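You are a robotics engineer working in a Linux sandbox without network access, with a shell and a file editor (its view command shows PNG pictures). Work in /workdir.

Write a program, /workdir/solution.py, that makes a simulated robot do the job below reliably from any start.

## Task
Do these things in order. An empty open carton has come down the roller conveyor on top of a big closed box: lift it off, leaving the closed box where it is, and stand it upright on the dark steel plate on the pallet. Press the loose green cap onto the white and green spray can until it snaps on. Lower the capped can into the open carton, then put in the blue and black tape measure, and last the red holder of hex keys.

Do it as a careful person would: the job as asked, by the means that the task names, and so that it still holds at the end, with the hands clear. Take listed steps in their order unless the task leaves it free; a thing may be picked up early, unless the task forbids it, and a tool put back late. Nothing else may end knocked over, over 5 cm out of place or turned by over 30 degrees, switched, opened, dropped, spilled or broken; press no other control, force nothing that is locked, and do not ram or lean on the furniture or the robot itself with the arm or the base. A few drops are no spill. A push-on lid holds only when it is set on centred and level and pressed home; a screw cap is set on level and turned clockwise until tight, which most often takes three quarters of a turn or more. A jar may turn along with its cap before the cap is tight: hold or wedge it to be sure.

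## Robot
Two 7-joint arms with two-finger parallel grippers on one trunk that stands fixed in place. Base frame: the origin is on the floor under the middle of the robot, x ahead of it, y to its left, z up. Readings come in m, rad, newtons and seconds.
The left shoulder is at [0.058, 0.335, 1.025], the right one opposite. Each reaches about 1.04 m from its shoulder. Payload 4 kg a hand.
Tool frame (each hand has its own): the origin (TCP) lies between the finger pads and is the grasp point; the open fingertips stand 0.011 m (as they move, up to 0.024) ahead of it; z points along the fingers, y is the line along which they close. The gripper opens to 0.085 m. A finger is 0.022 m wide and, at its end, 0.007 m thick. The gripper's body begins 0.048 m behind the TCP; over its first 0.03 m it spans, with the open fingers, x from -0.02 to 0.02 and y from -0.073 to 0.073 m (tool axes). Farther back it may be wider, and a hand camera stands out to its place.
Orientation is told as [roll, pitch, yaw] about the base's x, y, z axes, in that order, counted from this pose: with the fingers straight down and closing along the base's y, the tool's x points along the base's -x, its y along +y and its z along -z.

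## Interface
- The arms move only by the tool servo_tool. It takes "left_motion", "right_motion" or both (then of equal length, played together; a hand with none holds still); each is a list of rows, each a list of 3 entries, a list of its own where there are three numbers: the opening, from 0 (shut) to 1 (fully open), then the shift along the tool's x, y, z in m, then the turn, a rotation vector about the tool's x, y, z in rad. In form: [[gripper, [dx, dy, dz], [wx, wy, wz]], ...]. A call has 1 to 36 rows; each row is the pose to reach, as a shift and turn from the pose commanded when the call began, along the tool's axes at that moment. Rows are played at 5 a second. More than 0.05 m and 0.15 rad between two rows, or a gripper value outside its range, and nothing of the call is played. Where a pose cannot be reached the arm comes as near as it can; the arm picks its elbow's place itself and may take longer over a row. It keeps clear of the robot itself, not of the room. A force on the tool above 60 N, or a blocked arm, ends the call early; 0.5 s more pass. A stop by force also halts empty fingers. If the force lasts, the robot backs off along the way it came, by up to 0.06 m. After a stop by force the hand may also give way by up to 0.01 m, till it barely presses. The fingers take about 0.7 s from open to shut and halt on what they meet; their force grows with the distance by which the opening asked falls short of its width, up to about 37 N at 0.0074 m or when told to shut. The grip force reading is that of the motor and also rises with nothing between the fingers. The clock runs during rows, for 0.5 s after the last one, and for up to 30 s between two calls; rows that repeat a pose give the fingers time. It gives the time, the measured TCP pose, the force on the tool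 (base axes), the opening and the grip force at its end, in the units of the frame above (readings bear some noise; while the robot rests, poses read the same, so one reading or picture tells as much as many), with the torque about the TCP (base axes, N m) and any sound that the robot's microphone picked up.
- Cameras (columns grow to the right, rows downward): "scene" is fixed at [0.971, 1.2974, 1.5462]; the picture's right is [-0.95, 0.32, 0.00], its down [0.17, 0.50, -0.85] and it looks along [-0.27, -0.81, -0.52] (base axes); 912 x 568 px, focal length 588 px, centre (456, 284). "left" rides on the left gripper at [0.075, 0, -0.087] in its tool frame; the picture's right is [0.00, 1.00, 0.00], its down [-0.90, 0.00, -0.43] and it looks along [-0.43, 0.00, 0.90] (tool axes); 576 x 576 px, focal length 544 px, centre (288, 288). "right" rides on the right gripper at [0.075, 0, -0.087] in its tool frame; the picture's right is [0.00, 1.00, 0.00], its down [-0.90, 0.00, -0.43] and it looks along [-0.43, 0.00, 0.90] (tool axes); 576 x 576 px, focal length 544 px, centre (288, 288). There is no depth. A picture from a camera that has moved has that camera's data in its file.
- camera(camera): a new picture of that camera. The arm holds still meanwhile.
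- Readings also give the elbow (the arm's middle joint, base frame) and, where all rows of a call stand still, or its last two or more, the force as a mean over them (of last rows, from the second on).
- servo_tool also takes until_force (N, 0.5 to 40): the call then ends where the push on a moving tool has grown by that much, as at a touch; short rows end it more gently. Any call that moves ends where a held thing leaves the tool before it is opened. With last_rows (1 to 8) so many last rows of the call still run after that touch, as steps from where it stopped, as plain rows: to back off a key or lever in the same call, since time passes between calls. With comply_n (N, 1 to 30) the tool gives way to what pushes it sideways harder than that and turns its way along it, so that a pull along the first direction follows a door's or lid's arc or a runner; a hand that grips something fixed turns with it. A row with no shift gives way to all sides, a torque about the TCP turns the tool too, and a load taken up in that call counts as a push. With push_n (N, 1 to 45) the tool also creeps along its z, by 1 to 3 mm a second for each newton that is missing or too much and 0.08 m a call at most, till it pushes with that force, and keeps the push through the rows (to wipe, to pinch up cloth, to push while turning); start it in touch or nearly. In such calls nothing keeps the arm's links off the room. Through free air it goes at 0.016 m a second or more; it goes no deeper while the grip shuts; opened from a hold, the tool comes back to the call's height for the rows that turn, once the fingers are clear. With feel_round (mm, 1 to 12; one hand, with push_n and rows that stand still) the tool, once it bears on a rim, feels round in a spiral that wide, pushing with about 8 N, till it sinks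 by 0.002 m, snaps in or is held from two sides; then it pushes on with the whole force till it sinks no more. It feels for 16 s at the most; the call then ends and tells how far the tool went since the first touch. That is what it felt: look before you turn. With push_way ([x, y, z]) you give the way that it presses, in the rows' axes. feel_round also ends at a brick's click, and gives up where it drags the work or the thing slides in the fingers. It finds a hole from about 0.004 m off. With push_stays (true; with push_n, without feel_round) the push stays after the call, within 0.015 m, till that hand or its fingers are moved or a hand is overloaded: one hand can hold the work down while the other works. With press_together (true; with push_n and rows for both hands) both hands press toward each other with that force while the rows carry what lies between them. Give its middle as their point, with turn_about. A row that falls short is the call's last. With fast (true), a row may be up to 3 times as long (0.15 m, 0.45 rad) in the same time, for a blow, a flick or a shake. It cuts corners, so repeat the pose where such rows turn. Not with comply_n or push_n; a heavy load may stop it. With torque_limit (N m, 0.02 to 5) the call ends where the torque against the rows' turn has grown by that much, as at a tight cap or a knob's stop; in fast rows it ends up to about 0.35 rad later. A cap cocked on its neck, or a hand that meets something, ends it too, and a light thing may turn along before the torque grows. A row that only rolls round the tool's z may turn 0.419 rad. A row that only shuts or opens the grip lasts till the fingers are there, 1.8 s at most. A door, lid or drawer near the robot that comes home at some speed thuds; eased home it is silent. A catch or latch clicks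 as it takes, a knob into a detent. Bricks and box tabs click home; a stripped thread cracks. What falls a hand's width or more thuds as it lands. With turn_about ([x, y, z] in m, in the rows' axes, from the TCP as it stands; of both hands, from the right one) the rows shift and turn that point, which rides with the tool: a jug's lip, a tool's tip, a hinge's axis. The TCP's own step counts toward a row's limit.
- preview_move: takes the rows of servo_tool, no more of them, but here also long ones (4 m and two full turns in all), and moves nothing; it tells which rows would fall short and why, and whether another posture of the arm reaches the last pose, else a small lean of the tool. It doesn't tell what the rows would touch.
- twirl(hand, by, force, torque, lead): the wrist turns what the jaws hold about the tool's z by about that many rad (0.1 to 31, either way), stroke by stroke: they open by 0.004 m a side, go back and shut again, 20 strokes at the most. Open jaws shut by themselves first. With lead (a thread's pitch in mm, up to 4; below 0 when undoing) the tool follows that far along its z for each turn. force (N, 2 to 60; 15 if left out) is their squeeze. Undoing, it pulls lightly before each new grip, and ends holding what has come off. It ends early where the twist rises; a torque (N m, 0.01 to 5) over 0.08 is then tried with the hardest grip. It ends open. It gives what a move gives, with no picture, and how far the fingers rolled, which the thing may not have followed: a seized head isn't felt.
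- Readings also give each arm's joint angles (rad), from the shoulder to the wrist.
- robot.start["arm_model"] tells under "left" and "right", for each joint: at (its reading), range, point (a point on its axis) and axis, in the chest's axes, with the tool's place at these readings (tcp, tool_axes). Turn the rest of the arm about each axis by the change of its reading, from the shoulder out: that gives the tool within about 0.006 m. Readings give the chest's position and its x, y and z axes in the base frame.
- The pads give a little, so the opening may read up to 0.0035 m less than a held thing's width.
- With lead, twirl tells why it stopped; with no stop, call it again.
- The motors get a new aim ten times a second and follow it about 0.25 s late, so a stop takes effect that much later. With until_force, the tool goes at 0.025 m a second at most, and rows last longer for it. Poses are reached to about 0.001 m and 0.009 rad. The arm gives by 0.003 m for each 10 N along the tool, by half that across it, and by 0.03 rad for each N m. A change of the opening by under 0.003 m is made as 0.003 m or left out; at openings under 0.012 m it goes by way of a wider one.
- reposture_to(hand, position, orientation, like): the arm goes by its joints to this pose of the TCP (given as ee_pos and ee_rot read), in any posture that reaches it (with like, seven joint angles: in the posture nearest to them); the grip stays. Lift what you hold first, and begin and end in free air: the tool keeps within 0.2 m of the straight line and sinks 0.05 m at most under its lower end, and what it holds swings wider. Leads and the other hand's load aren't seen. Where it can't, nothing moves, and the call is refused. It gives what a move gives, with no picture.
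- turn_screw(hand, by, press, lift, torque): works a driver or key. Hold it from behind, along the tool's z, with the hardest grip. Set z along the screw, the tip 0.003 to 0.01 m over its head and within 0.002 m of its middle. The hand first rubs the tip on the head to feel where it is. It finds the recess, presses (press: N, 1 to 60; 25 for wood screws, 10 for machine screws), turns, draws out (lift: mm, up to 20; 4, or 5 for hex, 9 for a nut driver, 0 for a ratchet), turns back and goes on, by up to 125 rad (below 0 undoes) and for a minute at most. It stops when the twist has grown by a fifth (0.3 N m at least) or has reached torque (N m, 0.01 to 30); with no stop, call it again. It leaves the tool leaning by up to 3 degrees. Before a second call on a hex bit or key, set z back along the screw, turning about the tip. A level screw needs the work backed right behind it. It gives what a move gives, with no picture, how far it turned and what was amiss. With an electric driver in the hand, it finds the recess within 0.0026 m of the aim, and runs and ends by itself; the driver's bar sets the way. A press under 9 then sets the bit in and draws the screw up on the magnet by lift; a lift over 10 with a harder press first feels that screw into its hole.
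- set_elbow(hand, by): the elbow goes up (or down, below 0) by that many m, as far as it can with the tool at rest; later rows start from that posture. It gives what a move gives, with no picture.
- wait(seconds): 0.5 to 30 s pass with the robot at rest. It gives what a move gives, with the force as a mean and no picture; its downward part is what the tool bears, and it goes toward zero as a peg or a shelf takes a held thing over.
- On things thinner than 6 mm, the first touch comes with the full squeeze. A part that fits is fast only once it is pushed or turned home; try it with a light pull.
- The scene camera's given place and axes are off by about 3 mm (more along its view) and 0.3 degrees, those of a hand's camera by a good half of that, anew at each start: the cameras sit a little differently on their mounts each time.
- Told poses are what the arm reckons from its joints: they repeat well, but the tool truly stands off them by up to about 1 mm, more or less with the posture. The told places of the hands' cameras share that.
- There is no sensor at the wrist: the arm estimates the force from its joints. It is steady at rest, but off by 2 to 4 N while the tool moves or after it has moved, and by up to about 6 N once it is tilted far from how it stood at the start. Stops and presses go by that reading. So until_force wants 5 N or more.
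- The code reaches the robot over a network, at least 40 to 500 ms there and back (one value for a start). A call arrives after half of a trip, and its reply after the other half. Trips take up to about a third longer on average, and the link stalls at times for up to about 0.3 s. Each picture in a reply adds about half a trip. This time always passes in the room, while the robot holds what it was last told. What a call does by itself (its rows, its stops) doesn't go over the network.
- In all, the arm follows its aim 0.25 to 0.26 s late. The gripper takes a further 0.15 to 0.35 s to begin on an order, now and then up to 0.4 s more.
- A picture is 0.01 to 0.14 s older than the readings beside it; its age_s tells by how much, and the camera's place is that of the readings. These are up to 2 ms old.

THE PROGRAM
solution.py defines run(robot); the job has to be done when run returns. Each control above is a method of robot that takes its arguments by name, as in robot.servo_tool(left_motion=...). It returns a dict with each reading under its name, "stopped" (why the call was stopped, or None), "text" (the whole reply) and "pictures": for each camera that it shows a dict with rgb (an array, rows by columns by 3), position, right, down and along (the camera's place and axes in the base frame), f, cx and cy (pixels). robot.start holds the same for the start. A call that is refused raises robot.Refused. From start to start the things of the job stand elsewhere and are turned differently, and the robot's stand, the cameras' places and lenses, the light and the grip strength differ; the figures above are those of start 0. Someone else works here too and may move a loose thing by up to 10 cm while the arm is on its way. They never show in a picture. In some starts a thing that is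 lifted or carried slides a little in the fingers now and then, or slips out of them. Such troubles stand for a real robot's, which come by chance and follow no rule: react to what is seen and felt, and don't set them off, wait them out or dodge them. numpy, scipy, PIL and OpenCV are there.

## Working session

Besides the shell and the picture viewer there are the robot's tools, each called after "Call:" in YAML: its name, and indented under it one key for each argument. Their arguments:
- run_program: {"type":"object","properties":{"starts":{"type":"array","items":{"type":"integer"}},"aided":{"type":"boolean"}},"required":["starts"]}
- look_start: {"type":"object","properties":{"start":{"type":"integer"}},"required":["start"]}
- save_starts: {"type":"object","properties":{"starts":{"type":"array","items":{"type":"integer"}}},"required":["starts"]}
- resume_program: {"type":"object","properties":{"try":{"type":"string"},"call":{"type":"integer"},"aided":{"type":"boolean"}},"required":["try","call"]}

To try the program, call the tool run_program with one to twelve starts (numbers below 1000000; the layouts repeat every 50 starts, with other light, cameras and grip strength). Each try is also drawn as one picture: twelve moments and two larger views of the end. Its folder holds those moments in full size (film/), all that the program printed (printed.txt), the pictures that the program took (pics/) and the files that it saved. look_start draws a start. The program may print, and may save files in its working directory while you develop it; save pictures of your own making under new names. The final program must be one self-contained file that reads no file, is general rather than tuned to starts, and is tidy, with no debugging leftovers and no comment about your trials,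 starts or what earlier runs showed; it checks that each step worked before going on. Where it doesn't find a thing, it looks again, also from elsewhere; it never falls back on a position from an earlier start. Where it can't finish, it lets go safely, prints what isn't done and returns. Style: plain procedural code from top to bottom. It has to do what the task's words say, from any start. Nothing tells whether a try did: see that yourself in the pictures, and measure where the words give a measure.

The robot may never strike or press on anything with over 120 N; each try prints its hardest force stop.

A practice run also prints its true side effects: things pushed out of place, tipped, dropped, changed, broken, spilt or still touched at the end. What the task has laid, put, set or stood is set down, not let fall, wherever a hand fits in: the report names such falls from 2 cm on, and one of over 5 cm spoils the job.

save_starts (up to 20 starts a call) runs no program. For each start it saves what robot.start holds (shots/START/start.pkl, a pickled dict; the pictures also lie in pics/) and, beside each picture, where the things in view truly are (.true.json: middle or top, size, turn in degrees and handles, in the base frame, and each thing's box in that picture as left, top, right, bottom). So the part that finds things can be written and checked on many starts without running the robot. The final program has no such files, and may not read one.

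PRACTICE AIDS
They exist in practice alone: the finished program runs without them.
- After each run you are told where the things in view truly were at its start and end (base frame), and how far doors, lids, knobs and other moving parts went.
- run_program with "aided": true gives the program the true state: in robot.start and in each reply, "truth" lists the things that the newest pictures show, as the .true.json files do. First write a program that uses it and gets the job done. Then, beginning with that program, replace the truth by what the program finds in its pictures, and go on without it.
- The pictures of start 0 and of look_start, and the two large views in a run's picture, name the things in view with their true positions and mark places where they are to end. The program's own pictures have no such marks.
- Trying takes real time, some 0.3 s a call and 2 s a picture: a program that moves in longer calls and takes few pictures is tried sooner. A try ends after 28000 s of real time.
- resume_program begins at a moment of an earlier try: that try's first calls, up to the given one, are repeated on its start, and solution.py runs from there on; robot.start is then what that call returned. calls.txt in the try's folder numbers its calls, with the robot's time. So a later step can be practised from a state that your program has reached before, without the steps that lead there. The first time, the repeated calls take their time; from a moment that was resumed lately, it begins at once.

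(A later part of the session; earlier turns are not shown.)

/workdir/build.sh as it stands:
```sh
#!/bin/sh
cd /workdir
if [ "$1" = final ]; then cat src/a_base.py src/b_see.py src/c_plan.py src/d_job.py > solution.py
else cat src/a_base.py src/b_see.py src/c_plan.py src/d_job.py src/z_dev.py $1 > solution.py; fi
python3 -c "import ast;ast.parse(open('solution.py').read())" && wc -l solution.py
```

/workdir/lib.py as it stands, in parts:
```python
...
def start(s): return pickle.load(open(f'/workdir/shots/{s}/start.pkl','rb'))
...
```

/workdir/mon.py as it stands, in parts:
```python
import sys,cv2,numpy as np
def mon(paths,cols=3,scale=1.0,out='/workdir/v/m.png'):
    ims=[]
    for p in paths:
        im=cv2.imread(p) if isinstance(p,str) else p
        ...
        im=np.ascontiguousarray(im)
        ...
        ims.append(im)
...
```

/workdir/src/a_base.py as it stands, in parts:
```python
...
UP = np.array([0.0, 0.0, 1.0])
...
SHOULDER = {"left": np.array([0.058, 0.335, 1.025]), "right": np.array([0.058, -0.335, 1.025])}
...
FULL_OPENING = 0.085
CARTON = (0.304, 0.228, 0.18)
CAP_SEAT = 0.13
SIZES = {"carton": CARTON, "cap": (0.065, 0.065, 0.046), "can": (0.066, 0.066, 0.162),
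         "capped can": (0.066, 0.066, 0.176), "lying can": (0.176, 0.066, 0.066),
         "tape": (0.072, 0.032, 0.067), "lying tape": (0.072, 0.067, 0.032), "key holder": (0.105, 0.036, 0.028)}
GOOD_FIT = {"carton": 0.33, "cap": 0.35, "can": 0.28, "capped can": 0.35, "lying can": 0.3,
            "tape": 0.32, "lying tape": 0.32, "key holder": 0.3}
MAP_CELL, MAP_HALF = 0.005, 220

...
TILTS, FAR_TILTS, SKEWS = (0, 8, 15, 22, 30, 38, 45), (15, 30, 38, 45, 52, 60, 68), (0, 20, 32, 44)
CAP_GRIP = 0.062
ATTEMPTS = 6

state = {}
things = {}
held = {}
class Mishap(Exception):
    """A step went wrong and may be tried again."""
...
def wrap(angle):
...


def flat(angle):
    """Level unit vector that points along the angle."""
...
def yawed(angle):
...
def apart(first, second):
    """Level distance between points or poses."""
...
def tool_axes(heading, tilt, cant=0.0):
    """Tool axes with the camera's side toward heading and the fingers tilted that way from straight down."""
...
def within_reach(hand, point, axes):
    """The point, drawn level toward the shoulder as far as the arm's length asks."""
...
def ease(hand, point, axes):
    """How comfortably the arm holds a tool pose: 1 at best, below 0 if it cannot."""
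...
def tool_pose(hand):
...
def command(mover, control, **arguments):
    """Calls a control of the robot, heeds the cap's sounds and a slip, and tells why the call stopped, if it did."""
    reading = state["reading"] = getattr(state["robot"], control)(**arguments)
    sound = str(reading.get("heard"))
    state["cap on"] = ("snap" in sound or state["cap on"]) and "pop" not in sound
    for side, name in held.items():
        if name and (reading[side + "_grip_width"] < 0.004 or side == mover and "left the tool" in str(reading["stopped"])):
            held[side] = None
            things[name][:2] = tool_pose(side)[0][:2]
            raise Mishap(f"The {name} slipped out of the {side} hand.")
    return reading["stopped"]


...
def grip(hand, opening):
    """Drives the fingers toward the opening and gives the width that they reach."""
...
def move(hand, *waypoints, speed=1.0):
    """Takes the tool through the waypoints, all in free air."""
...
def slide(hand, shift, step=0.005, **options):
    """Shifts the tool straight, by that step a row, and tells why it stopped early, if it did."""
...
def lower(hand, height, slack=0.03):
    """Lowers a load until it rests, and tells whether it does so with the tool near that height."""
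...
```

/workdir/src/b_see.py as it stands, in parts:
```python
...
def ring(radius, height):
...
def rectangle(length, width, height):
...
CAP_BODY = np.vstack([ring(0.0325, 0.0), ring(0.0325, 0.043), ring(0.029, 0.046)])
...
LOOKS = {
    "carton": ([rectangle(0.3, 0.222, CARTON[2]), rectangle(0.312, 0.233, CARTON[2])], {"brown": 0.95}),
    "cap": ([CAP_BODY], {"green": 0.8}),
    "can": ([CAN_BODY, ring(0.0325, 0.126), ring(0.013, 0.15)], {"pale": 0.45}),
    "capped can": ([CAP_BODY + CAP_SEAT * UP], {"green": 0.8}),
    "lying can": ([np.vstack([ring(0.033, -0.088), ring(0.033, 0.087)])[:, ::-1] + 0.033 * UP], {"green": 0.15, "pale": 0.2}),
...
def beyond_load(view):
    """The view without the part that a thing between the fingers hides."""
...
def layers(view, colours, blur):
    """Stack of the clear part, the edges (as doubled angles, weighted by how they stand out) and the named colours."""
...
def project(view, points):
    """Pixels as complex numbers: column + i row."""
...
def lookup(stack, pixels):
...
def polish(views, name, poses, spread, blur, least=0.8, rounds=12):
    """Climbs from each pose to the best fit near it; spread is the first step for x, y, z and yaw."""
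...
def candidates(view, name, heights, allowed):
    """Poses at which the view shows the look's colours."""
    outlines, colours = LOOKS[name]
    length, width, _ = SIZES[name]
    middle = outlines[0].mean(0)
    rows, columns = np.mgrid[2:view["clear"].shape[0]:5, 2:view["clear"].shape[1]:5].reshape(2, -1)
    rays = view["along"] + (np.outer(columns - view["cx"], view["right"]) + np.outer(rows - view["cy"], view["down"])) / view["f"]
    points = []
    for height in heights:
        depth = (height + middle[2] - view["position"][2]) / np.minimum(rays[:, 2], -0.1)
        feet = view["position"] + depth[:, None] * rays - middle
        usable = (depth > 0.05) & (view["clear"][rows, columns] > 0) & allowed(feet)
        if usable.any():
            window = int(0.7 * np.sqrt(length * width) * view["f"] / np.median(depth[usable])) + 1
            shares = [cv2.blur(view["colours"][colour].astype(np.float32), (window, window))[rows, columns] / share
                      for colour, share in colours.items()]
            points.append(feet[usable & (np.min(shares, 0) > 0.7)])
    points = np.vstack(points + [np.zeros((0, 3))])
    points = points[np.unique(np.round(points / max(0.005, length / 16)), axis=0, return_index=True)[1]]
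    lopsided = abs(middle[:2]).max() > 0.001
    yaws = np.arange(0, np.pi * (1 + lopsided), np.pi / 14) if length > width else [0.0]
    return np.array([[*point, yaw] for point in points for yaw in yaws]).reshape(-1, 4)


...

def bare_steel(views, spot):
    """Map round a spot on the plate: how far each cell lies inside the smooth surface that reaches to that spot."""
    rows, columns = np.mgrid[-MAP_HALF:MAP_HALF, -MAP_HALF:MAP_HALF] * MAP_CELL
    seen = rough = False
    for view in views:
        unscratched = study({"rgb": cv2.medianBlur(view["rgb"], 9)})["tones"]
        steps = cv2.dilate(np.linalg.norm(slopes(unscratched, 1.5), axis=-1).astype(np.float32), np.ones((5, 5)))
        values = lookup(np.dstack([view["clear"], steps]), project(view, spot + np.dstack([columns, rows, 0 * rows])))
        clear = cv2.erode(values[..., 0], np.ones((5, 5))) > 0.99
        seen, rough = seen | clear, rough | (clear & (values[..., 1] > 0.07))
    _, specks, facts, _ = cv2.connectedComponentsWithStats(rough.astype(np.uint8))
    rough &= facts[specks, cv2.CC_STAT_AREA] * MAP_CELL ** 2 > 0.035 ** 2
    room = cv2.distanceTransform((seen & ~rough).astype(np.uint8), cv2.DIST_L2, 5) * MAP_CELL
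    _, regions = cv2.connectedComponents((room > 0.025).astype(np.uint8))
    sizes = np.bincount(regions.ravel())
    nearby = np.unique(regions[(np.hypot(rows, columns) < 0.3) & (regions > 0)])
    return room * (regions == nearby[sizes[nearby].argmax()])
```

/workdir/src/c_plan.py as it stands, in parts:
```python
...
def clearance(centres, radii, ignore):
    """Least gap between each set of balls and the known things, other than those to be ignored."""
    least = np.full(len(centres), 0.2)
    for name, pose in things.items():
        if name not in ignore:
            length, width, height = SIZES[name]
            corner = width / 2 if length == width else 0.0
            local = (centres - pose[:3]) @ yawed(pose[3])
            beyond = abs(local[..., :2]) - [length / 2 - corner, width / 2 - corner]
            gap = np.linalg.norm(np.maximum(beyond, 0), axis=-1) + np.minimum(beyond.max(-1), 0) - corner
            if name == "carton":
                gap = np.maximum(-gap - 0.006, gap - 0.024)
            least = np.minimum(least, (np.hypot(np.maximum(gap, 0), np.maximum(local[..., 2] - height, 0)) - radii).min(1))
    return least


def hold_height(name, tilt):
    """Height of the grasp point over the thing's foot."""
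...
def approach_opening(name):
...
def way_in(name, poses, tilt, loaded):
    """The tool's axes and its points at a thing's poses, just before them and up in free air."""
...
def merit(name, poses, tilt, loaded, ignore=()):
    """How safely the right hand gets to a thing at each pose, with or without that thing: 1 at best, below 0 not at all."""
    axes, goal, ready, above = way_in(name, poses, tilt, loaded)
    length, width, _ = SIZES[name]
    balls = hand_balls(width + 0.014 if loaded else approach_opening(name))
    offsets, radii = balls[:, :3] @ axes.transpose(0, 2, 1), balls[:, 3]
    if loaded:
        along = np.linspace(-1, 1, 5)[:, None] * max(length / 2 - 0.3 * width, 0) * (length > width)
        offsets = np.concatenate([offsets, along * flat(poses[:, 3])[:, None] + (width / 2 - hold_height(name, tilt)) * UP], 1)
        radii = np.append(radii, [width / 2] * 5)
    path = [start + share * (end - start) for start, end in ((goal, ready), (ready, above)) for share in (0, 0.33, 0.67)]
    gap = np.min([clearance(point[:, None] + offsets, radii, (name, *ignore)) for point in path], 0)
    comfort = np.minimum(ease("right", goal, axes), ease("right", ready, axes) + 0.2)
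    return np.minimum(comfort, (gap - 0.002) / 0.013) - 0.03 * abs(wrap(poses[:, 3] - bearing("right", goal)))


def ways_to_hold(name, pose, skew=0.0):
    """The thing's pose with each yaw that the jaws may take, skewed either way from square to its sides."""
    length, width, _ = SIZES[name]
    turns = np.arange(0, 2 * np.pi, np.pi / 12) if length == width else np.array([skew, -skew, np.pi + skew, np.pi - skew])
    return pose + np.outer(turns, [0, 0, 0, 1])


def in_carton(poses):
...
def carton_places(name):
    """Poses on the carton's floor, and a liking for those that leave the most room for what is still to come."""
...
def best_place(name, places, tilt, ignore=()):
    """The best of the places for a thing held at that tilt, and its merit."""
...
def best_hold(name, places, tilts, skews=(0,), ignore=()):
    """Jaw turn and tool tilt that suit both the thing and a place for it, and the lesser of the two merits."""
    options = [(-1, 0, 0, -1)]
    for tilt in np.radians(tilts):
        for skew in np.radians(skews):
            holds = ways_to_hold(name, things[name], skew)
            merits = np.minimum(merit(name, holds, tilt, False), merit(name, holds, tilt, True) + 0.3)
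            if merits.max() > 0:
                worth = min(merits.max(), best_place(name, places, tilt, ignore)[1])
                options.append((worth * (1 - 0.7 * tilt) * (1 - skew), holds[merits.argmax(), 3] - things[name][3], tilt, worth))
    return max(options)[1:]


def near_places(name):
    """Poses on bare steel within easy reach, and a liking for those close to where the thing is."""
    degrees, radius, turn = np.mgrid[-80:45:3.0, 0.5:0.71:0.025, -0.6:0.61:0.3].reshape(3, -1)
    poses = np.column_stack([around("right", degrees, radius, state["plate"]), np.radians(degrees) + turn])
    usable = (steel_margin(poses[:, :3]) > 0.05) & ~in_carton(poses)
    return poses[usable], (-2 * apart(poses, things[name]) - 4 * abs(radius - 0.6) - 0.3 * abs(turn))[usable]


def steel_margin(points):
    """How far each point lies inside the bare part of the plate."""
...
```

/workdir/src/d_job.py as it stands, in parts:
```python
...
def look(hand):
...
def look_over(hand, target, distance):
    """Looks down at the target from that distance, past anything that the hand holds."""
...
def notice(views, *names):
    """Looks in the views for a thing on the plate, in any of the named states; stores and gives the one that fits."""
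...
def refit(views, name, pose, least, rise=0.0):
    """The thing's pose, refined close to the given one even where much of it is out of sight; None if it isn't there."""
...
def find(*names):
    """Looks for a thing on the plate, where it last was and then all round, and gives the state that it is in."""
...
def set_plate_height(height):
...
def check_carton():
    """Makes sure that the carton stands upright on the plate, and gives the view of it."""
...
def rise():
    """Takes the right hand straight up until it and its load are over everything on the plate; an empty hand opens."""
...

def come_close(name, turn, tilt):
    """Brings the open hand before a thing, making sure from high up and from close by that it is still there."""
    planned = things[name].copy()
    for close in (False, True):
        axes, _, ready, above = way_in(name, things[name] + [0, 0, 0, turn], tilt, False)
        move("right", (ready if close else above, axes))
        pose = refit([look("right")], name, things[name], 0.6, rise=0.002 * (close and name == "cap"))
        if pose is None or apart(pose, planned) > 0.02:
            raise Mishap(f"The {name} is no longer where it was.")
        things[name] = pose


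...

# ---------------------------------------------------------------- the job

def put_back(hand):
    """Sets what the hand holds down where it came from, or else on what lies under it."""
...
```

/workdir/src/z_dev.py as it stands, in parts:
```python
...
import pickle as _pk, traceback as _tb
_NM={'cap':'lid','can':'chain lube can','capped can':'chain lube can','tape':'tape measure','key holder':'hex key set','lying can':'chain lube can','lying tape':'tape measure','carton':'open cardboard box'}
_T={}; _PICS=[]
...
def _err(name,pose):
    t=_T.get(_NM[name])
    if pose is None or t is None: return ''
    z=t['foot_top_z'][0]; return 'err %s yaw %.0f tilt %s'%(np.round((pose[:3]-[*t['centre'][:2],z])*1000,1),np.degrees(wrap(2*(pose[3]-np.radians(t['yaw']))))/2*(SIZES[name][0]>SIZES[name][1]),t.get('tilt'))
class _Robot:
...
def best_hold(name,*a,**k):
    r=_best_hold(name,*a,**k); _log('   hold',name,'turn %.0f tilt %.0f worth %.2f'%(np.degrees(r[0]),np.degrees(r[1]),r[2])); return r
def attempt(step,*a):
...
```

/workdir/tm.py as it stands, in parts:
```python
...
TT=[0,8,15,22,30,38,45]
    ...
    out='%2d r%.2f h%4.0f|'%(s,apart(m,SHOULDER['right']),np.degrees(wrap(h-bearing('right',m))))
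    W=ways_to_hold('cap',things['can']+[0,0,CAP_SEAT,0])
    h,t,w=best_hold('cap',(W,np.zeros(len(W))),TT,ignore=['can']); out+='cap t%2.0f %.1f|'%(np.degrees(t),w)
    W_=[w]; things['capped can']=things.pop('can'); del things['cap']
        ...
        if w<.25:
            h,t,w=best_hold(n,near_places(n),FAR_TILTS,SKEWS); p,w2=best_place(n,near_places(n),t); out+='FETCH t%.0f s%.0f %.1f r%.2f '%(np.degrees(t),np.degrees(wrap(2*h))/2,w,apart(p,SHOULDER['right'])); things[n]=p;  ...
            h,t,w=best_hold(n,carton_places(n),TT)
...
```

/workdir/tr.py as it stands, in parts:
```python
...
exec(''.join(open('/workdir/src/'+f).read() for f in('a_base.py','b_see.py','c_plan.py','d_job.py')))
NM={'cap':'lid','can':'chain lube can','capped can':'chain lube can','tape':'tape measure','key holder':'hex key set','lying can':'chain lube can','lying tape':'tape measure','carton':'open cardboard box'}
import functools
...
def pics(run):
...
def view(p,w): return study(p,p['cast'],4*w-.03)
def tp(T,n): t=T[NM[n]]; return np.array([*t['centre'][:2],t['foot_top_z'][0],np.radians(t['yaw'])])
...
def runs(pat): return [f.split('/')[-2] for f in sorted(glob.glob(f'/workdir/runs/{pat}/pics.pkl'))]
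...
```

View /workdir/v/m.png

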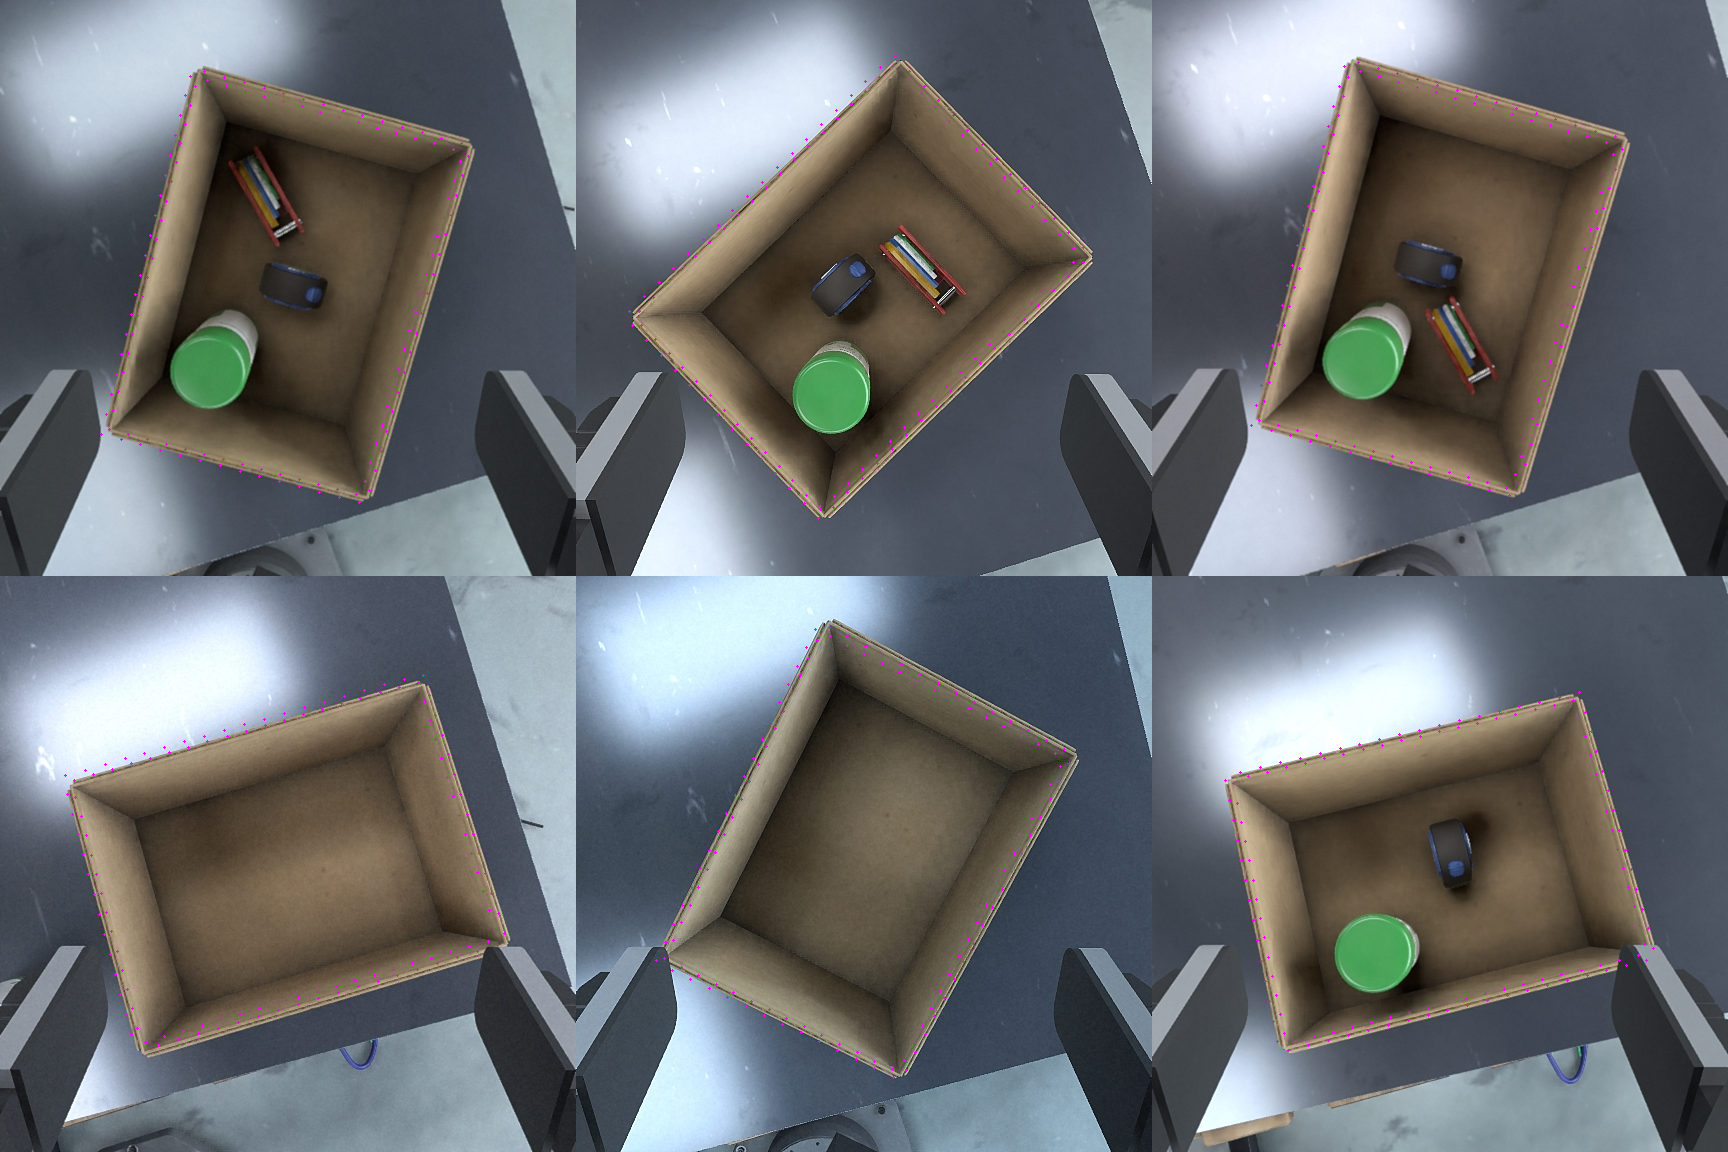

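```bash
cd /workdir && cat > t8.py <<'E'
from tr import *
V=[]
for r in runs('024*'):
    for n,h,p,T,w in pics(r):
        t=T.get('open cardboard box')
        if t and w>0.05 and (t.get('tilt') or 0)<2:
            pose=tp(T,'carton'); px=project(p,rectangle(.31,.23,.18)@yawed(pose[3]).T+pose[:3])
            if (abs(px.real-288)<288).sum()>=3 and (abs(px.imag-288)<288).sum()>=4 and np.linalg.norm(pose[:3]-p['position'])<.8:
                V.append((view(p,w),pose))
print(len(V))
V=V[::2]
# edge profile: for each side, response vs outward offset, at several heights
for H in (.176,.18,.184,.188):
  out=[]
  for v,pose in V:
    st=layers(v,{},1.0); R=yawed(pose[3]); prof=[]
    offs=np.arange(-.012,.0181,.001)
    for ax,half,oh in ((0,.15,.1),(1,.113,.13)):
        pp=[]
        for sg in (1,-1):
            P=np.zeros((len(offs),30,3)); P[...,ax]=sg*(half+offs[:,None]); P[...,1-ax]=np.linspace(-oh,oh,30); P[...,2]=H
            px=project(v,P@R.T+pose[:3]); d=px[:,-1:]-px[:,:1]; d/=abs(d); val=lookup(st,px)
            pp.append(-((val[...,1]+1j*val[...,2])*d.conj()**2).real.sum(1)/np.maximum(val[...,0].sum(1),5))
        # symmetrise by best shift
        def outer(p): 
            i=np.nonzero((p[1:-1]>p[2:])&(p[1:-1]>=p[:-2])&(p[1:-1]>.3))[0]; return offs[i[-1]+1] if len(i) else np.nan
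        prof.append(2*half+outer(pp[0])+outer(pp[1]))
    out.append([v['position'][2]-pose[2]-.18,*prof])
  out=np.array(out); print(H,np.nanmedian(out[out[:,0]<.47],0).round(4),np.nanmedian(out[out[:,0]>=.47],0).round(4))
for L,W,dl,H in [(.312,.233,.012,.18),(.316,.239,.012,.18),(.316,.239,.008,.18),(.316,.239,.016,.18),(.318,.242,.012,.18),(.318,.242,.016,.18),(.318,.242,.008,.18),(.32,.244,.016,.18),(.314,.238,.012,.184),(.314,.238,.008,.184),(.314,.238,.016,.184)]:
    LOOKS['carton']=([rectangle(L-dl,W-dl,H),rectangle(L,W,H)],{'brown':.95})
    res=[]
    for v,pose in V:
        p,f=polish([v],'carton',np.tile(pose,(2,1)),[.003,.003,0,.01],.001); res.append([f.max(),apart(p[f.argmax()],pose)*1000])
    res=np.array(res); print(L,W,dl,H,'fit mean %.2f min %.2f err %.1f max %.1f'%(res[:,0].mean(),res[:,0].min(),res[:,1].mean(),res[:,1].max()))
E
python3 t8.py
```

```text
33
0.176 [0.4484 0.327  0.246 ] [0.5028 0.325  0.241 ]
0.18 [0.4484 0.324  0.244 ] [0.5028 0.327  0.241 ]
0.184 [0.4484 0.321  0.242 ] [0.5028 0.324  0.236 ]
0.188 [0.4484 0.319  0.24  ] [0.5028 0.3235 0.233 ]
0.312 0.233 0.012 0.18 fit mean 0.40 min 0.33 err 5.6 max 8.0
0.316 0.239 0.012 0.18 fit mean 0.44 min 0.38 err 4.2 max 8.0
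0.316 0.239 0.008 0.18 fit mean 0.45 min 0.35 err 5.9 max 12.5
0.316 0.239 0.016 0.18 fit mean 0.37 min 0.30 err 3.6 max 7.5
0.318 0.242 0.012 0.18 fit mean 0.44 min 0.37 err 3.4 max 8.2
0.318 0.242 0.016 0.18 fit mean 0.38 min 0.33 err 3.9 max 7.4
0.318 0.242 0.008 0.18 fit mean 0.43 min 0.30 err 4.5 max 11.9
0.32 0.244 0.016 0.18 fit mean 0.38 min 0.31 err 3.5 max 7.7
0.314 0.238 0.012 0.184 fit mean 0.45 min 0.39 err 3.7 max 7.1
0.314 0.238 0.008 0.184 fit mean 0.45 min 0.33 err 5.3 max 8.0
0.314 0.238 0.016 0.184 fit mean 0.38 min 0.32 err 3.2 max 6.0
```

```bash
cd /workdir && cat > t8.py <<'E'
from tr import *
V=[]
for r in runs('024*'):
    for n,h,p,T,w in pics(r):
        t=T.get('open cardboard box')
        if t and w>0.05 and (t.get('tilt') or 0)<2:
            pose=tp(T,'carton'); px=project(p,rectangle(.31,.23,.18)@yawed(pose[3]).T+pose[:3])
            if (abs(px.real-288)<288).sum()>=3 and (abs(px.imag-288)<288).sum()>=4 and np.linalg.norm(pose[:3]-p['position'])<.8:
                V.append((view(p,w),pose,h))
V=V[::2]
def ev(rs,H):
    LOOKS['carton']=([rectangle(L,W,H) for L,W in rs],{'brown':.95})
    res=[]
    for v,pose,h in V:
        p,f=polish([v],'carton',np.tile(pose,(2,1)),[.003,.003,0,.01],.001,rounds=8); res.append([f.max(),apart(p[f.argmax()],pose)*1000,h=='left'])
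    res=np.array(res); l=res[:,2]>0; return 'L %.2f/%.2f e%.1f R %.2f/%.2f e%.1f'%(res[l,0].mean(),res[l,0].min(),res[l,1].mean(),res[~l,0].mean(),res[~l,0].min(),res[~l,1].mean())
for H in (.18,.184):
  for L in np.arange(.3,.329,.004):
    print(H,'%.3f'%L,' | '.join(ev([(L,L-d)],H) for d in(.076,.08)))
E
python3 t8.py
```

```text
0.18 0.300 L 0.44/0.42 e4.6 R 0.35/0.29 e5.6 | L 0.39/0.33 e3.2 R 0.32/0.27 e7.2
0.18 0.304 L 0.52/0.44 e5.8 R 0.42/0.35 e3.9 | L 0.47/0.41 e5.5 R 0.38/0.31 e3.3
0.18 0.308 L 0.50/0.41 e6.6 R 0.52/0.42 e4.5 | L 0.54/0.46 e7.2 R 0.46/0.39 e3.7
0.18 0.312 L 0.47/0.40 e5.4 R 0.56/0.48 e3.7 | L 0.51/0.46 e6.1 R 0.55/0.47 e3.9
0.18 0.316 L 0.41/0.33 e5.2 R 0.53/0.46 e3.1 | L 0.45/0.39 e5.0 R 0.58/0.49 e4.2
0.18 0.320 L 0.37/0.31 e3.7 R 0.43/0.37 e2.3 | L 0.41/0.33 e4.1 R 0.49/0.45 e2.3
0.18 0.324 L 0.34/0.26 e4.3 R 0.37/0.33 e3.2 | L 0.36/0.29 e4.3 R 0.40/0.35 e1.7
0.18 0.328 L 0.34/0.33 e8.1 R 0.33/0.30 e5.8 | L 0.35/0.33 e5.9 R 0.34/0.31 e4.4
0.184 0.300 L 0.46/0.42 e4.1 R 0.42/0.38 e4.6 | L 0.45/0.37 e3.0 R 0.32/0.28 e4.3
0.184 0.304 L 0.54/0.50 e6.8 R 0.48/0.39 e2.6 | L 0.48/0.41 e4.5 R 0.46/0.39 e3.7
0.184 0.308 L 0.51/0.43 e5.6 R 0.54/0.45 e5.4 | L 0.55/0.49 e6.8 R 0.52/0.42 e2.0
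0.184 0.312 L 0.44/0.37 e3.3 R 0.53/0.44 e3.2 | L 0.50/0.48 e5.3 R 0.55/0.47 e5.0
0.184 0.316 L 0.39/0.34 e3.2 R 0.48/0.41 e2.6 | L 0.42/0.36 e4.2 R 0.51/0.41 e4.5
0.184 0.320 L 0.33/0.27 e4.6 R 0.39/0.33 e2.3 | L 0.37/0.31 e3.1 R 0.46/0.39 e1.7
0.184 0.324 L 0.34/0.32 e7.3 R 0.34/0.30 e4.6 | L 0.34/0.32 e5.7 R 0.35/0.32 e3.5
0.184 0.328 L 0.34/0.21 e11.3 R 0.31/0.28 e7.2 | L 0.32/0.18 e6.4 R 0.33/0.30 e6.0
```

```bash
cd /workdir && sed -i '/^for H in (.18,.184):/,$d' t8.py && sed -i 's/^V=V\[::2\]//' t8.py && cat >> t8.py <<'E'
for rs,H in [([(.3,.222),(.312,.233)],.18),([(.304,.227),(.316,.238)],.18),([(.306,.229),(.316,.238)],.18),([(.306,.229),(.318,.24)],.18),([(.304,.227),(.314,.236)],.183),([(.304,.227),(.316,.238)],.183),([(.304,.227),(.312,.234),(.32,.241)],.18)]:
    print(rs,H,ev(rs,H))
E
python3 t8.py
```

```text
[(0.3, 0.222), (0.312, 0.233)] 0.18 L 0.43/0.38 e5.3 R 0.39/0.33 e5.6
[(0.304, 0.227), (0.316, 0.238)] 0.18 L 0.40/0.35 e5.5 R 0.47/0.42 e4.0
[(0.306, 0.229), (0.316, 0.238)] 0.18 L 0.40/0.35 e5.5 R 0.48/0.40 e3.7
[(0.306, 0.229), (0.318, 0.24)] 0.18 L 0.41/0.36 e4.9 R 0.47/0.40 e3.0
[(0.304, 0.227), (0.314, 0.236)] 0.183 L 0.40/0.36 e4.4 R 0.49/0.43 e4.2
[(0.304, 0.227), (0.316, 0.238)] 0.183 L 0.43/0.35 e5.5 R 0.46/0.39 e3.2
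[(0.304, 0.227), (0.312, 0.234), (0.32, 0.241)] 0.18 L 0.36/0.32 e6.8 R 0.41/0.37 e2.8
```

```bash
cd /workdir && cp -r src src_v2 && python3 - <<'E'
import re
def sub(f,a,b,n=1):
    s=open(f).read(); assert s.count(a)>=1,(f,a); 
    if n: assert s.count(a)==n,(f,a,s.count(a))
    open(f,'w').write(s.replace(a,b))
A,B,C,D,Z=['src/'+x+'.py' for x in('a_base','b_see','c_plan','d_job','z_dev')]
sub(A,'''SIZES = {"carton": CARTON, "cap": (0.065, 0.065, 0.046), "can": (0.066, 0.066, 0.162),
         "capped can": (0.066, 0.066, 0.176), "lying can": (0.176, 0.066, 0.066),
         "tape": (0.072, 0.032, 0.067), "lying tape": (0.072, 0.067, 0.032), "key holder": (0.105, 0.036, 0.028)}
GOOD_FIT = {"carton": 0.33, "cap": 0.35, "can": 0.28, "capped can": 0.35, "lying can": 0.3,
            "tape": 0.32, "lying tape": 0.32, "key holder": 0.3}
''','''SIZES = {"carton": CARTON, "key holder": (0.105, 0.036, 0.028),
         "cap": (0.065, 0.065, 0.046), "upturned cap": (0.065, 0.065, 0.046), "lying cap": (0.046, 0.065, 0.065),
         "can": (0.066, 0.066, 0.162), "capped can": (0.066, 0.066, 0.176), "lying can": (0.176, 0.066, 0.066),
         "tape": (0.072, 0.032, 0.067), "lying tape": (0.072, 0.067, 0.032)}
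GOOD_FIT = {"carton": 0.31, "key holder": 0.3, "cap": 0.35, "upturned cap": 0.35, "lying cap": 0.35,
            "can": 0.28, "capped can": 0.35, "lying can": 0.3, "tape": 0.32, "lying tape": 0.32}
''')
sub(A,'CAP_GRIP = 0.062\n','TIPPING_TILT = np.radians(65)\nCAP_GRIP = 0.062\n')
sub(A,'''            held[side] = None
            things[name][:2]''','''            held[side], state["fell"] = None, True
            things[name][:2]''')
sub(B,'([rectangle(0.3, 0.222, CARTON[2]), rectangle(0.312, 0.233, CARTON[2])]','([rectangle(0.305, 0.228, 0.182), rectangle(0.317, 0.239, 0.182)]')
sub(B,'''    "can": ([CAN''','''    "upturned cap": ([CAP_BODY], {"green": 0.8}),
    "lying cap": ([np.vstack([ring(0.0325, -0.022), ring(0.0325, 0.022)])[:, ::-1] + 0.0325 * UP], {"green": 0.8}),
    "can": ([CAN''')
for f in (B,C,D):
    s=open(f).read(); open(f,'w').write(s.replace('length > width','length != width'))
sub(B,'''def bare_steel(''','''def is_hollow(view, pose):
    """Whether a standing cap shows its dark inside within a bright rim, and not its top."""
    rings = np.array([ring(radius, SIZES["cap"][2]) for radius in np.arange(0.008, 0.0345, 0.001)]) + pose[:3]
    green = lookup(view["rgb"].astype(np.float32), project(view, rings)) @ [-0.5, 1, -0.5]
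    return np.median(green[-6:].max(0)) > 1.35 * np.median(green[:-8])


def bare_steel(''')
sub(C,'''    length, width, height = SIZES[name]
    return max(height - 0.02''','''    length, width, height = SIZES[name]
    if name.startswith(("lying", "upturned")):
        return max(height / 2, 0.024)
    return max(height - 0.02''')
sub(C,'''    comfort = np.minimum(ease("right", goal, axes), ease("right", ready, axes) + 0.2)''','''    comfort = np.min([ease("right", goal, axes), ease("right", ready, axes) + 0.2, ease("right", above, axes) + 0.6], 0)''')
sub(C,'''def ways_to_hold(name, pose, skew=0.0):
    """The thing's pose with each yaw that the jaws may take, skewed either way from square to its sides."""
    length, width, _ = SIZES[name]
    turns = np.arange(0, 2 * np.pi, np.pi / 12) if length == width else np.array([skew, -skew, np.pi + skew, np.pi - skew])
    return pose + np.outer(turns, [0, 0, 0, 1])
''','''def ways_to_hold(name, skew=0.0):
    """Offsets from a thing's pose to where the jaws may take it: square to its sides, or skewed and toward its near end."""
    length, width, _ = SIZES[name]
    turns = np.arange(0, 2 * np.pi, np.pi / 12) if length == width else np.array([skew, -skew, np.pi + skew, np.pi - skew])
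    shifts = -np.sign(np.cos(turns)) * np.sin(skew) * (length - width) / 2
    return np.column_stack([np.outer(shifts, flat(things[name][3])), turns])
''')
sub(C,'''    """Jaw turn and tool tilt that suit both the thing and a place for it, and the lesser of the two merits."""
    options = [(-1, 0, 0, -1)]
    for tilt in np.radians(tilts):
        for skew in np.radians(skews):
            holds = ways_to_hold(name, things[name], skew)
            merits = np.minimum(merit(name, holds, tilt, False), merit(name, holds, tilt, True) + 0.3)
            if merits.max() > 0:
                worth = min(merits.max(), best_place(name, places, tilt, ignore)[1])
                options.append((worth * (1 - 0.7 * tilt) * (1 - skew), holds[merits.argmax(), 3] - things[name][3], tilt, worth))
    return max(options)[1:]
''','''    """The hold and tool tilt that suit both the thing and a place for it, and the lesser of the two merits."""
    options = [(-1, None, 0, -1)]
    for tilt in np.radians(tilts):
        for skew in np.radians(skews if SIZES[name][1] < FULL_OPENING / 2 else [0]):
            holds = ways_to_hold(name, skew)
            merits = np.minimum(merit(name, things[name] + holds, tilt, False), merit(name, things[name] + holds, tilt, True) + 0.3)
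            if merits.max() > 0:
                worth = min(merits.max(), best_place(name, places, tilt, ignore)[1])
                options.append((worth * (1 - 0.7 * tilt) * (1 - skew), holds[merits.argmax()], tilt, worth))
    return max(options, key=lambda option: option[0])[1:]


def cap_seats():
    return things["can"] + [0, 0, CAP_SEAT, 0] + ways_to_hold("can"), 0.0
''')
sub(C,'''    usable = (steel_margin(poses[:, :3]) > 0.05) & ~in_carton(poses)
''','''    usable = (steel_margin(poses[:, :3]) > 0.05) & ~in_carton(poses) & (clearance(poses[:, None, :3], 0.08, [name]) > 0)
''')
s=open(D).read()
a=s.index('def come_close('); b=s.index('# ---------------------------------------------------------------- the job')
s=s[:a]+'''def come_close(name, hold, tilt):
    """Brings the open hand before a thing, making sure from high up and from close by that it is still there."""
    planned = things[name].copy()
    for close in (False, True):
        axes, _, ready, above = way_in(name, things[name] + hold, tilt, False)
        move("right", (ready if close else above, axes))
        pose = refit([look("right")], name, things[name], 0.6, rise=0.002 * (close and name == "cap"))
        if pose is None or apart(pose, planned) > 0.02:
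            raise Mishap(f"The {name} is no longer where it was.")
        things[name] = pose


def take(name, hold, tilt):
    """Picks a thing up and lifts it over everything on the plate."""
    length, width, _ = SIZES[name]
    skew = abs(np.sin(hold[3])) * (length != width)
    grip("right", FULL_OPENING if skew > 0.1 else approach_opening(name))
    come_close(name, hold, tilt)
    if name == "cap":
        set_plate_height(things[name][2])
    axes, goal, ready, _ = way_in(name, things[name] + hold, tilt, False)
    move("right", (ready, axes))
    stopped = slide("right", goal - tool_pose("right")[0], until_force=8)
    if stopped and np.linalg.norm(goal - tool_pose("right")[0]) > 0.008:
        raise Mishap(f"The fingers met something on their way to the {name}.")
    closed_on = grip("right", CAP_GRIP if name.endswith("cap") else 0)
    if not -0.011 < closed_on - width < 0.012 + 0.03 * skew or name == "capped can" and not state["cap on"]:
        grip("right", approach_opening(name))
        raise Mishap(f"The fingers did not close well on the {name}.")
    held["right"], state["tilt"] = name, tilt
    axes, goal, _, above = way_in(name, things[name] + hold, tilt, True)
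    state["way back"]["right"] = [(above, axes), (goal + 0.045 * UP, axes)]
    move("right", (goal + 0.045 * UP, axes), speed=0.4)
    move("right", (above, axes), speed=0.7)


def set_down(name, places):
    """Lowers the held thing onto the best of the places until it rests there, and lets go."""
    pose, worth = best_place(name, places, state["tilt"])
    if worth <= 0:
        raise Mishap(f"There is no room for the {name}.")
    axes, goal, ready, above = way_in(name, pose, state["tilt"], True)
    move("right", (above, axes), (ready, axes), speed=0.7)
    if not lower("right", goal[2]):
        raise Mishap(f"The {name} did not come to rest where it should.")
    grip("right", state["reading"]["right_grip_width"] + 0.014)
    things[name] = pose
    move("right", (ready, axes), (above, axes), speed=0.6)
    grip("right", FULL_OPENING)


def find_cap():
    """Finds the loose cap and tells whether it stands upright, stands upturned or lies."""
    name = find("cap", "lying cap")
    view = look_over("right", things[name][:3] + 0.04 * UP, 0.33)
    name = notice([view], "cap", "lying cap")
    if name is None:
        raise Mishap("The cap is no longer where it was.")
    if name == "cap" and is_hollow(view, things[name]):
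        name, things["upturned cap"] = "upturned cap", things.pop(name)
    return name


def tip_cap(name):
    """Gives a fallen cap a quarter turn by changing the hand's lean while it holds it, or first takes it where that can be done."""
    hold, tilt, worth = best_hold(name, near_places(name), [np.degrees(TIPPING_TILT)])
    if worth > 0.1:
        take(name, hold, tilt)
        tipped = "cap" if name == "lying cap" else "lying cap"
        things[tipped] = things.pop(name)
        name = held["right"] = tipped
        state["tilt"] -= np.pi / 2
    else:
        take(name, *nearer_hold(name))
    poses, liking = near_places(name)
    roomy = merit(name, poses, TIPPING_TILT, False) > 0.5
    set_down(name, (poses, liking + 10 * roomy))


def seat_cap():
    """Sets the cap on the can, aiming by a view that shows them both."""
    if not held["right"]:
        hold, tilt, worth = best_hold("cap", cap_seats(), TILTS, ignore=["can"])
        if worth <= 0:
            raise Mishap("There is no way to bring the cap to the can.")
        take("cap", hold, tilt)
    tilt = state["tilt"]
    axes = tool_axes(best_place("cap", cap_seats(), tilt, ["can"])[0][3], tilt)
    lookout = things["can"][:3] + SIZES["can"][2] * UP - axes @ [0.042 - 0.01 * tilt, 0, 0.11 + 0.06 * tilt]
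    move("right", (within_reach("right", lookout, axes), axes), speed=0.8)
    view = look("right")
    cap = refit([view], "cap", np.append(tool_pose("right")[0] - hold_height("cap", tilt) * UP, 0), 0.25, rise=0.002)
    if cap is None:
        put_back("right")
        raise Mishap("The cap does not sit right in the fingers.")
    can = refit([beyond_load(view)], "can", things["can"], 0.6)
    if can is None:
        raise Mishap("The can is no longer where it was.")
    home = tool_pose("right")[0] + can[:3] + CAP_SEAT * UP - cap[:3]
    move("right", (home + 0.05 * UP, axes), speed=0.6)
    if slide("right", home + 0.018 * UP - tool_pose("right")[0], until_force=7):
        raise Mishap("The cap met the can too early.")
    slide("right", home - 0.003 * UP - tool_pose("right")[0], step=0.002, until_force=6)
    grip("right", FULL_OPENING)
    del things["cap"], things["can"]
    things["capped can"] = can
    rise()


def press_cap():
    """Presses on the middle of the seated cap with the fingertips until it snaps."""
    hold, tilt, worth = best_hold("capped can", (things["capped can"] + ways_to_hold("capped can"), 0.0), TILTS)
    if worth <= 0:
        raise Mishap("The cap on the can is out of reach.")
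    come_close("capped can", hold, tilt)
    grip("right", 0.03)
    axes = tool_pose("right")[1]
    fingertip = axes @ [-0.011 * (tilt > 0), 0, 0.024]
    top = things["capped can"][:3] + SIZES["capped can"][2] * UP
    move("right", (top - fingertip + 0.018 * UP, axes), speed=0.5)
    for force in (16, 24, 34):
        touched = slide("right", -0.054 * UP, step=0.0015, until_force=force)
        if not touched or state["cap on"]:
            break
    top_height = (tool_pose("right")[0] + fingertip)[2]
    if not touched or not state["cap on"] or abs(top_height - top[2]) > 0.012:
        raise Mishap("The cap did not snap on.")
    set_plate_height(top_height - SIZES["capped can"][2])


def cap_can():
    """Sets the cap on the can and presses it home, unless it is on already."""
    if state["cap on"]:
        return
    rise()
    if held["right"] and (held["right"] != "cap" or state["tilt"] < 0):
        set_down(held["right"], near_places(held["right"]))
    if state["doubt"] and find("can", "capped can") == "can" and not held["right"]:
        for _ in range(6):
            name = find_cap()
            if name == "cap":
                break
            tip_cap(name)
        else:
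            raise Mishap("The cap does not stand upright.")
    if "can" in things:
        seat_cap()
    press_cap()


def nearer_hold(name):
    """The hold and tool tilt for bringing a thing to a free place within easy reach."""
    hold, tilt, worth = best_hold(name, near_places(name), TILTS[:2] + FAR_TILTS, SKEWS)
    if worth <= 0:
        raise Mishap(f"The {name} is out of reach.")
    return hold, tilt


def pack(*names):
    """Puts a thing, in whichever of the named states it is, into the carton; a far one is first brought nearer."""
    cap_can()
    rise()
    if state["doubt"] and not held["right"]:
        check_carton()
    name = held["right"] or (find(*names) if state["doubt"] else names[0])
    for _ in range(3):
        if not held["right"]:
            hold, tilt, worth = best_hold(name, carton_places(name), TILTS)
            if in_carton(things[name]) and not (state.pop("fell", False) and worth > 0):
                return
            state["fetching"] = worth <= 0 or worth < 0.25 and apart(things[name], SHOULDER["right"]) > 0.68 and not in_carton(things[name])
            state.pop("fell", None)
            take(name, *(nearer_hold(name) if state["fetching"] else (hold, tilt)))
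        if state["fetching"]:
            set_down(name, near_places(name))
            name = find(*names)
        else:
            set_down(name, carton_places(name))
            name = notice([check_carton()], *names) or find(*names)
    if not in_carton(things[name]):
        raise Mishap(f"The {name} is not in the carton.")


'''+s[b:]
open(D,'w').write(s)
sub(Z,"_NM={'cap':'lid',","_NM={'cap':'lid','lying cap':'lid','upturned cap':'lid',")
sub(Z,"""'turn %.0f tilt %.0f worth %.2f'%(np.degrees(r[0]),np.degrees(r[1]),r[2]))""","""r[0],'tilt %.0f worth %.2f'%(np.degrees(r[1]),r[2]))""")
sub(Z,"SIZES[name][0]>SIZES[name][1]","SIZES[name][0]!=SIZES[name][1]")
sub('tr.py',"NM={'cap':'lid',","NM={'cap':'lid','lying cap':'lid','upturned cap':'lid',")
E
cat t5.py | head -30
```

```text
from tr import *
import multiprocessing as mp
cv2.setNumThreads(1)
def job(run):
    V=[];P=[];out=[]
    for n,h,p,T,w in pics(run):
        if h!='left' or p['position'][2]<1.33: continue
        v=view(p,w); pose,fit=detect(v,'carton',CARTON_HEIGHTS,lambda f:apart(f,np.zeros(2))<1.4)
        if fit<.33: V=[];P=[]; continue
        V.append(v);P.append(pose)
        if len(V)>1:
            t=tp(T,'carton')
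            q,f=polish(V[-2:],'carton',np.repeat(P[-2:],6,0),[.006,.006,.025,.03],.003,rounds=8)
            q,f=polish(V[-2:],'carton',q,[.002,.002,.005,.01],.001)
            out.append((run[2:],n,round(float(f.max()),2),np.round((q[f.argmax()]-t)[:3]*1000).astype(int).tolist(),round(float(np.linalg.norm(V[-1]['position']-V[-2]['position'])),2)))
    return out
with mp.Pool() as P: R=sum(P.map(job,runs('01[348]*')),[])
E_=np.array([r[3] for r in R]); print(len(R),np.median(E_,0),np.percentile(abs(E_),90,axis=0),np.percentile([r[2] for r in R],[0,10,50]))
for r in R:
    if np.abs(r[3]).max()>7 or r[2]<.4: print(r)
```

```bash
cd /workdir && python3 - <<'E'
s=open('src/d_job.py').read()
a='''            hold, tilt, worth = best_hold(name, carton_places(name), TILTS)
            if in_carton(things[name]) and not (state.pop("fell", False) and worth > 0):
                return
            state["fetching"] = worth <= 0 or worth < 0.25 and apart(things[name], SHOULDER["right"]) > 0.68 and not in_carton(things[name])
            state.pop("fell", None)
'''
b='''            fell, inside = state.pop("fell", False), in_carton(things[name])
            if inside and not fell:
                return
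            hold, tilt, worth = best_hold(name, carton_places(name), TILTS)
            if inside and worth <= 0:
                return
            state["fetching"] = worth <= 0 or worth < 0.25 and apart(things[name], SHOULDER["right"]) > 0.68 and not inside
'''
assert a in s; open('src/d_job.py','w').write(s.replace(a,b))
E
cat > z_drop.py <<'E'


# ---- forced drops
_DROPS={'cap':1,'capped can':1,'tape':1,'key holder':1}
_command=command
_D={}
def command(mover,control,**kw):
    if not _D:
        _D['rng']=np.random.default_rng(int(state['robot'].start['pictures']['scene']['rgb'].sum())%100000+_SEED); _D['left']=dict(_DROPS); _D['count']=None
    name=held[mover]
    if name is None: _D['count']=None
    if control=='servo_tool' and name and _D['left'].get(name,0)>0 and (name!='carton' or (mover=='right' and not held['left'])):
        rows=kw[mover+'_motion']
        if _D['count'] is None: _D['count']=int(_D['rng'].integers(*{'cap':(5,20),'carton':(2,40)}.get(name,(5,30))))
        if 'until_force' in kw: _D['count']=0
        if _D['count']<len(rows):
            k=_D['count']; rows=rows[:k]+[[1.0,r[1],r[2]] for r in rows[k:k+3]]
            _D['left'][name]-=1; kw.pop('until_force',None); kw[mover+'_motion']=rows
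            r=state['reading']=state['robot'].servo_tool(**kw); state['robot'].wait(seconds=1.0)
            sound=str(r.get('heard')); state['cap on']=state['cap on'] and 'pop' not in sound
            held[mover],state['fell']=None,True; things[name][:2]=tool_pose(mover)[0][:2]; state['opening'][mover]=FULL_OPENING
            raise Mishap('FORCED DROP of the '+name)
        _D['count']-=len(rows)
    return _command(mover,control,**kw)
_SEED=0
E
./build.sh z_drop.py && python3 - <<'E'
import re
s=open('/workdir/tm.py').read()
s=s.replace("W=ways_to_hold('cap',things['can']+[0,0,CAP_SEAT,0])\n    h,t,w=best_hold('cap',(W,np.zeros(len(W))),TT","h,t,w=best_hold('cap',cap_seats(),TT").replace("np.degrees(wrap(2*h))/2","np.degrees(wrap(2*h[3]))/2")
open('/workdir/tm.py','w').write(s)
E
python3 tm.py
```

```text
1187 solution.py
 2 r0.56 h -71|cap t 0 1.0|cap t 0 0.8 (  8 -4)|FETCH t38 s-32 0.9 r0.60 tap t 0 0.6 (  2  3)|key t 8 0.7 ( -6 -1)|
 4 r0.70 h -77|cap t 8 1.0|cap t15 0.9 ( -7 -6)|tap t22 1.0 (  2  2)|FETCH t30 s0 1.0 r0.62 key t 8 0.2 (  7 -4)|
 8 r0.64 h -45|cap t 0 1.0|cap t 0 0.8 ( -8 -4)|tap t15 0.9 (  2  1)|FETCH t15 s0 1.0 r0.60 key t 0 0.2 ( -8  4)|
15 r0.66 h -73|cap t 8 1.0|cap t 0 0.8 ( -7 -6)|tap t30 1.0 ( -1  5)|FETCH t38 s-44 0.9 r0.60 key t 8 1.0 (  6 -2)|
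16 r0.60 h -79|cap t 8 1.0|cap t 0 0.8 (  8 -5)|FETCH t45 s20 1.0 r0.60 tap t 0 0.6 (  2  3)|FETCH t45 s-20 1.0 r0.60 key t 0 1.0 ( -6 -2)|
24 r0.64 h -45|cap t 0 1.0|cap t 0 0.8 ( -8 -4)|tap t15 0.9 (  2  1)|FETCH t15 s0 1.0 r0.60 key t 0 0.2 ( -8  4)|
28 r0.60 h -79|cap t15 1.0|cap t 0 0.8 (  8 -5)|tap t30 0.6 (  5  3)|FETCH t45 s0 1.0 r0.60 key t 0 1.0 ( -6 -2)|
32 r0.66 h -73|cap t 8 1.0|cap t 0 0.8 ( -7 -6)|FETCH t60 s0 0.6 r0.60 tap t 0 0.9 (  2 -3)|FETCH t45 s-20 1.0 r0.60 key t30 0.5 (  9  5)|
34 r0.72 h -71|cap t30 0.9|cap t30 0.9 ( -7 -6)|tap t22 1.0 (  2  2)|FETCH t60 s-44 0.5 r0.60 key t 8 0.2 (  7 -4)|
40 r0.70 h -81|cap t45 0.9|cap t45 0.9 (  8  5)|FETCH t68 s0 0.7 r0.62 tap t 8 1.0 ( -0 -2)|key t30 0.9 ( -8  4)|
41 r0.54 h -75|cap t 0 1.0|cap t 0 0.8 (  8 -4)|tap t 0 0.6 (  2  3)|key t22 0.5 ( -7 -1)|
42 r0.60 h -79|cap t15 1.0|cap t 0 0.8 (  8 -5)|FETCH t45 s-20 0.8 r0.60 tap t 0 0.6 (  2  3)|key t22 0.6 ( -7 -1)|
46 r0.60 h -79|cap t 8 1.0|cap t 0 0.8 (  8 -5)|tap t38 0.6 (  5  3)|FETCH t60 s32 1.0 r0.60 key t 0 1.0 ( -6 -2)|
49 r0.56 h  -1|cap t 0 1.0|cap t 0 0.8 ( -8  4)|FETCH t30 s20 1.0 r0.60 tap t 0 1.0 ( -0 -2)|key t30 0.9 (  8  4)|
7.000438690185547
```

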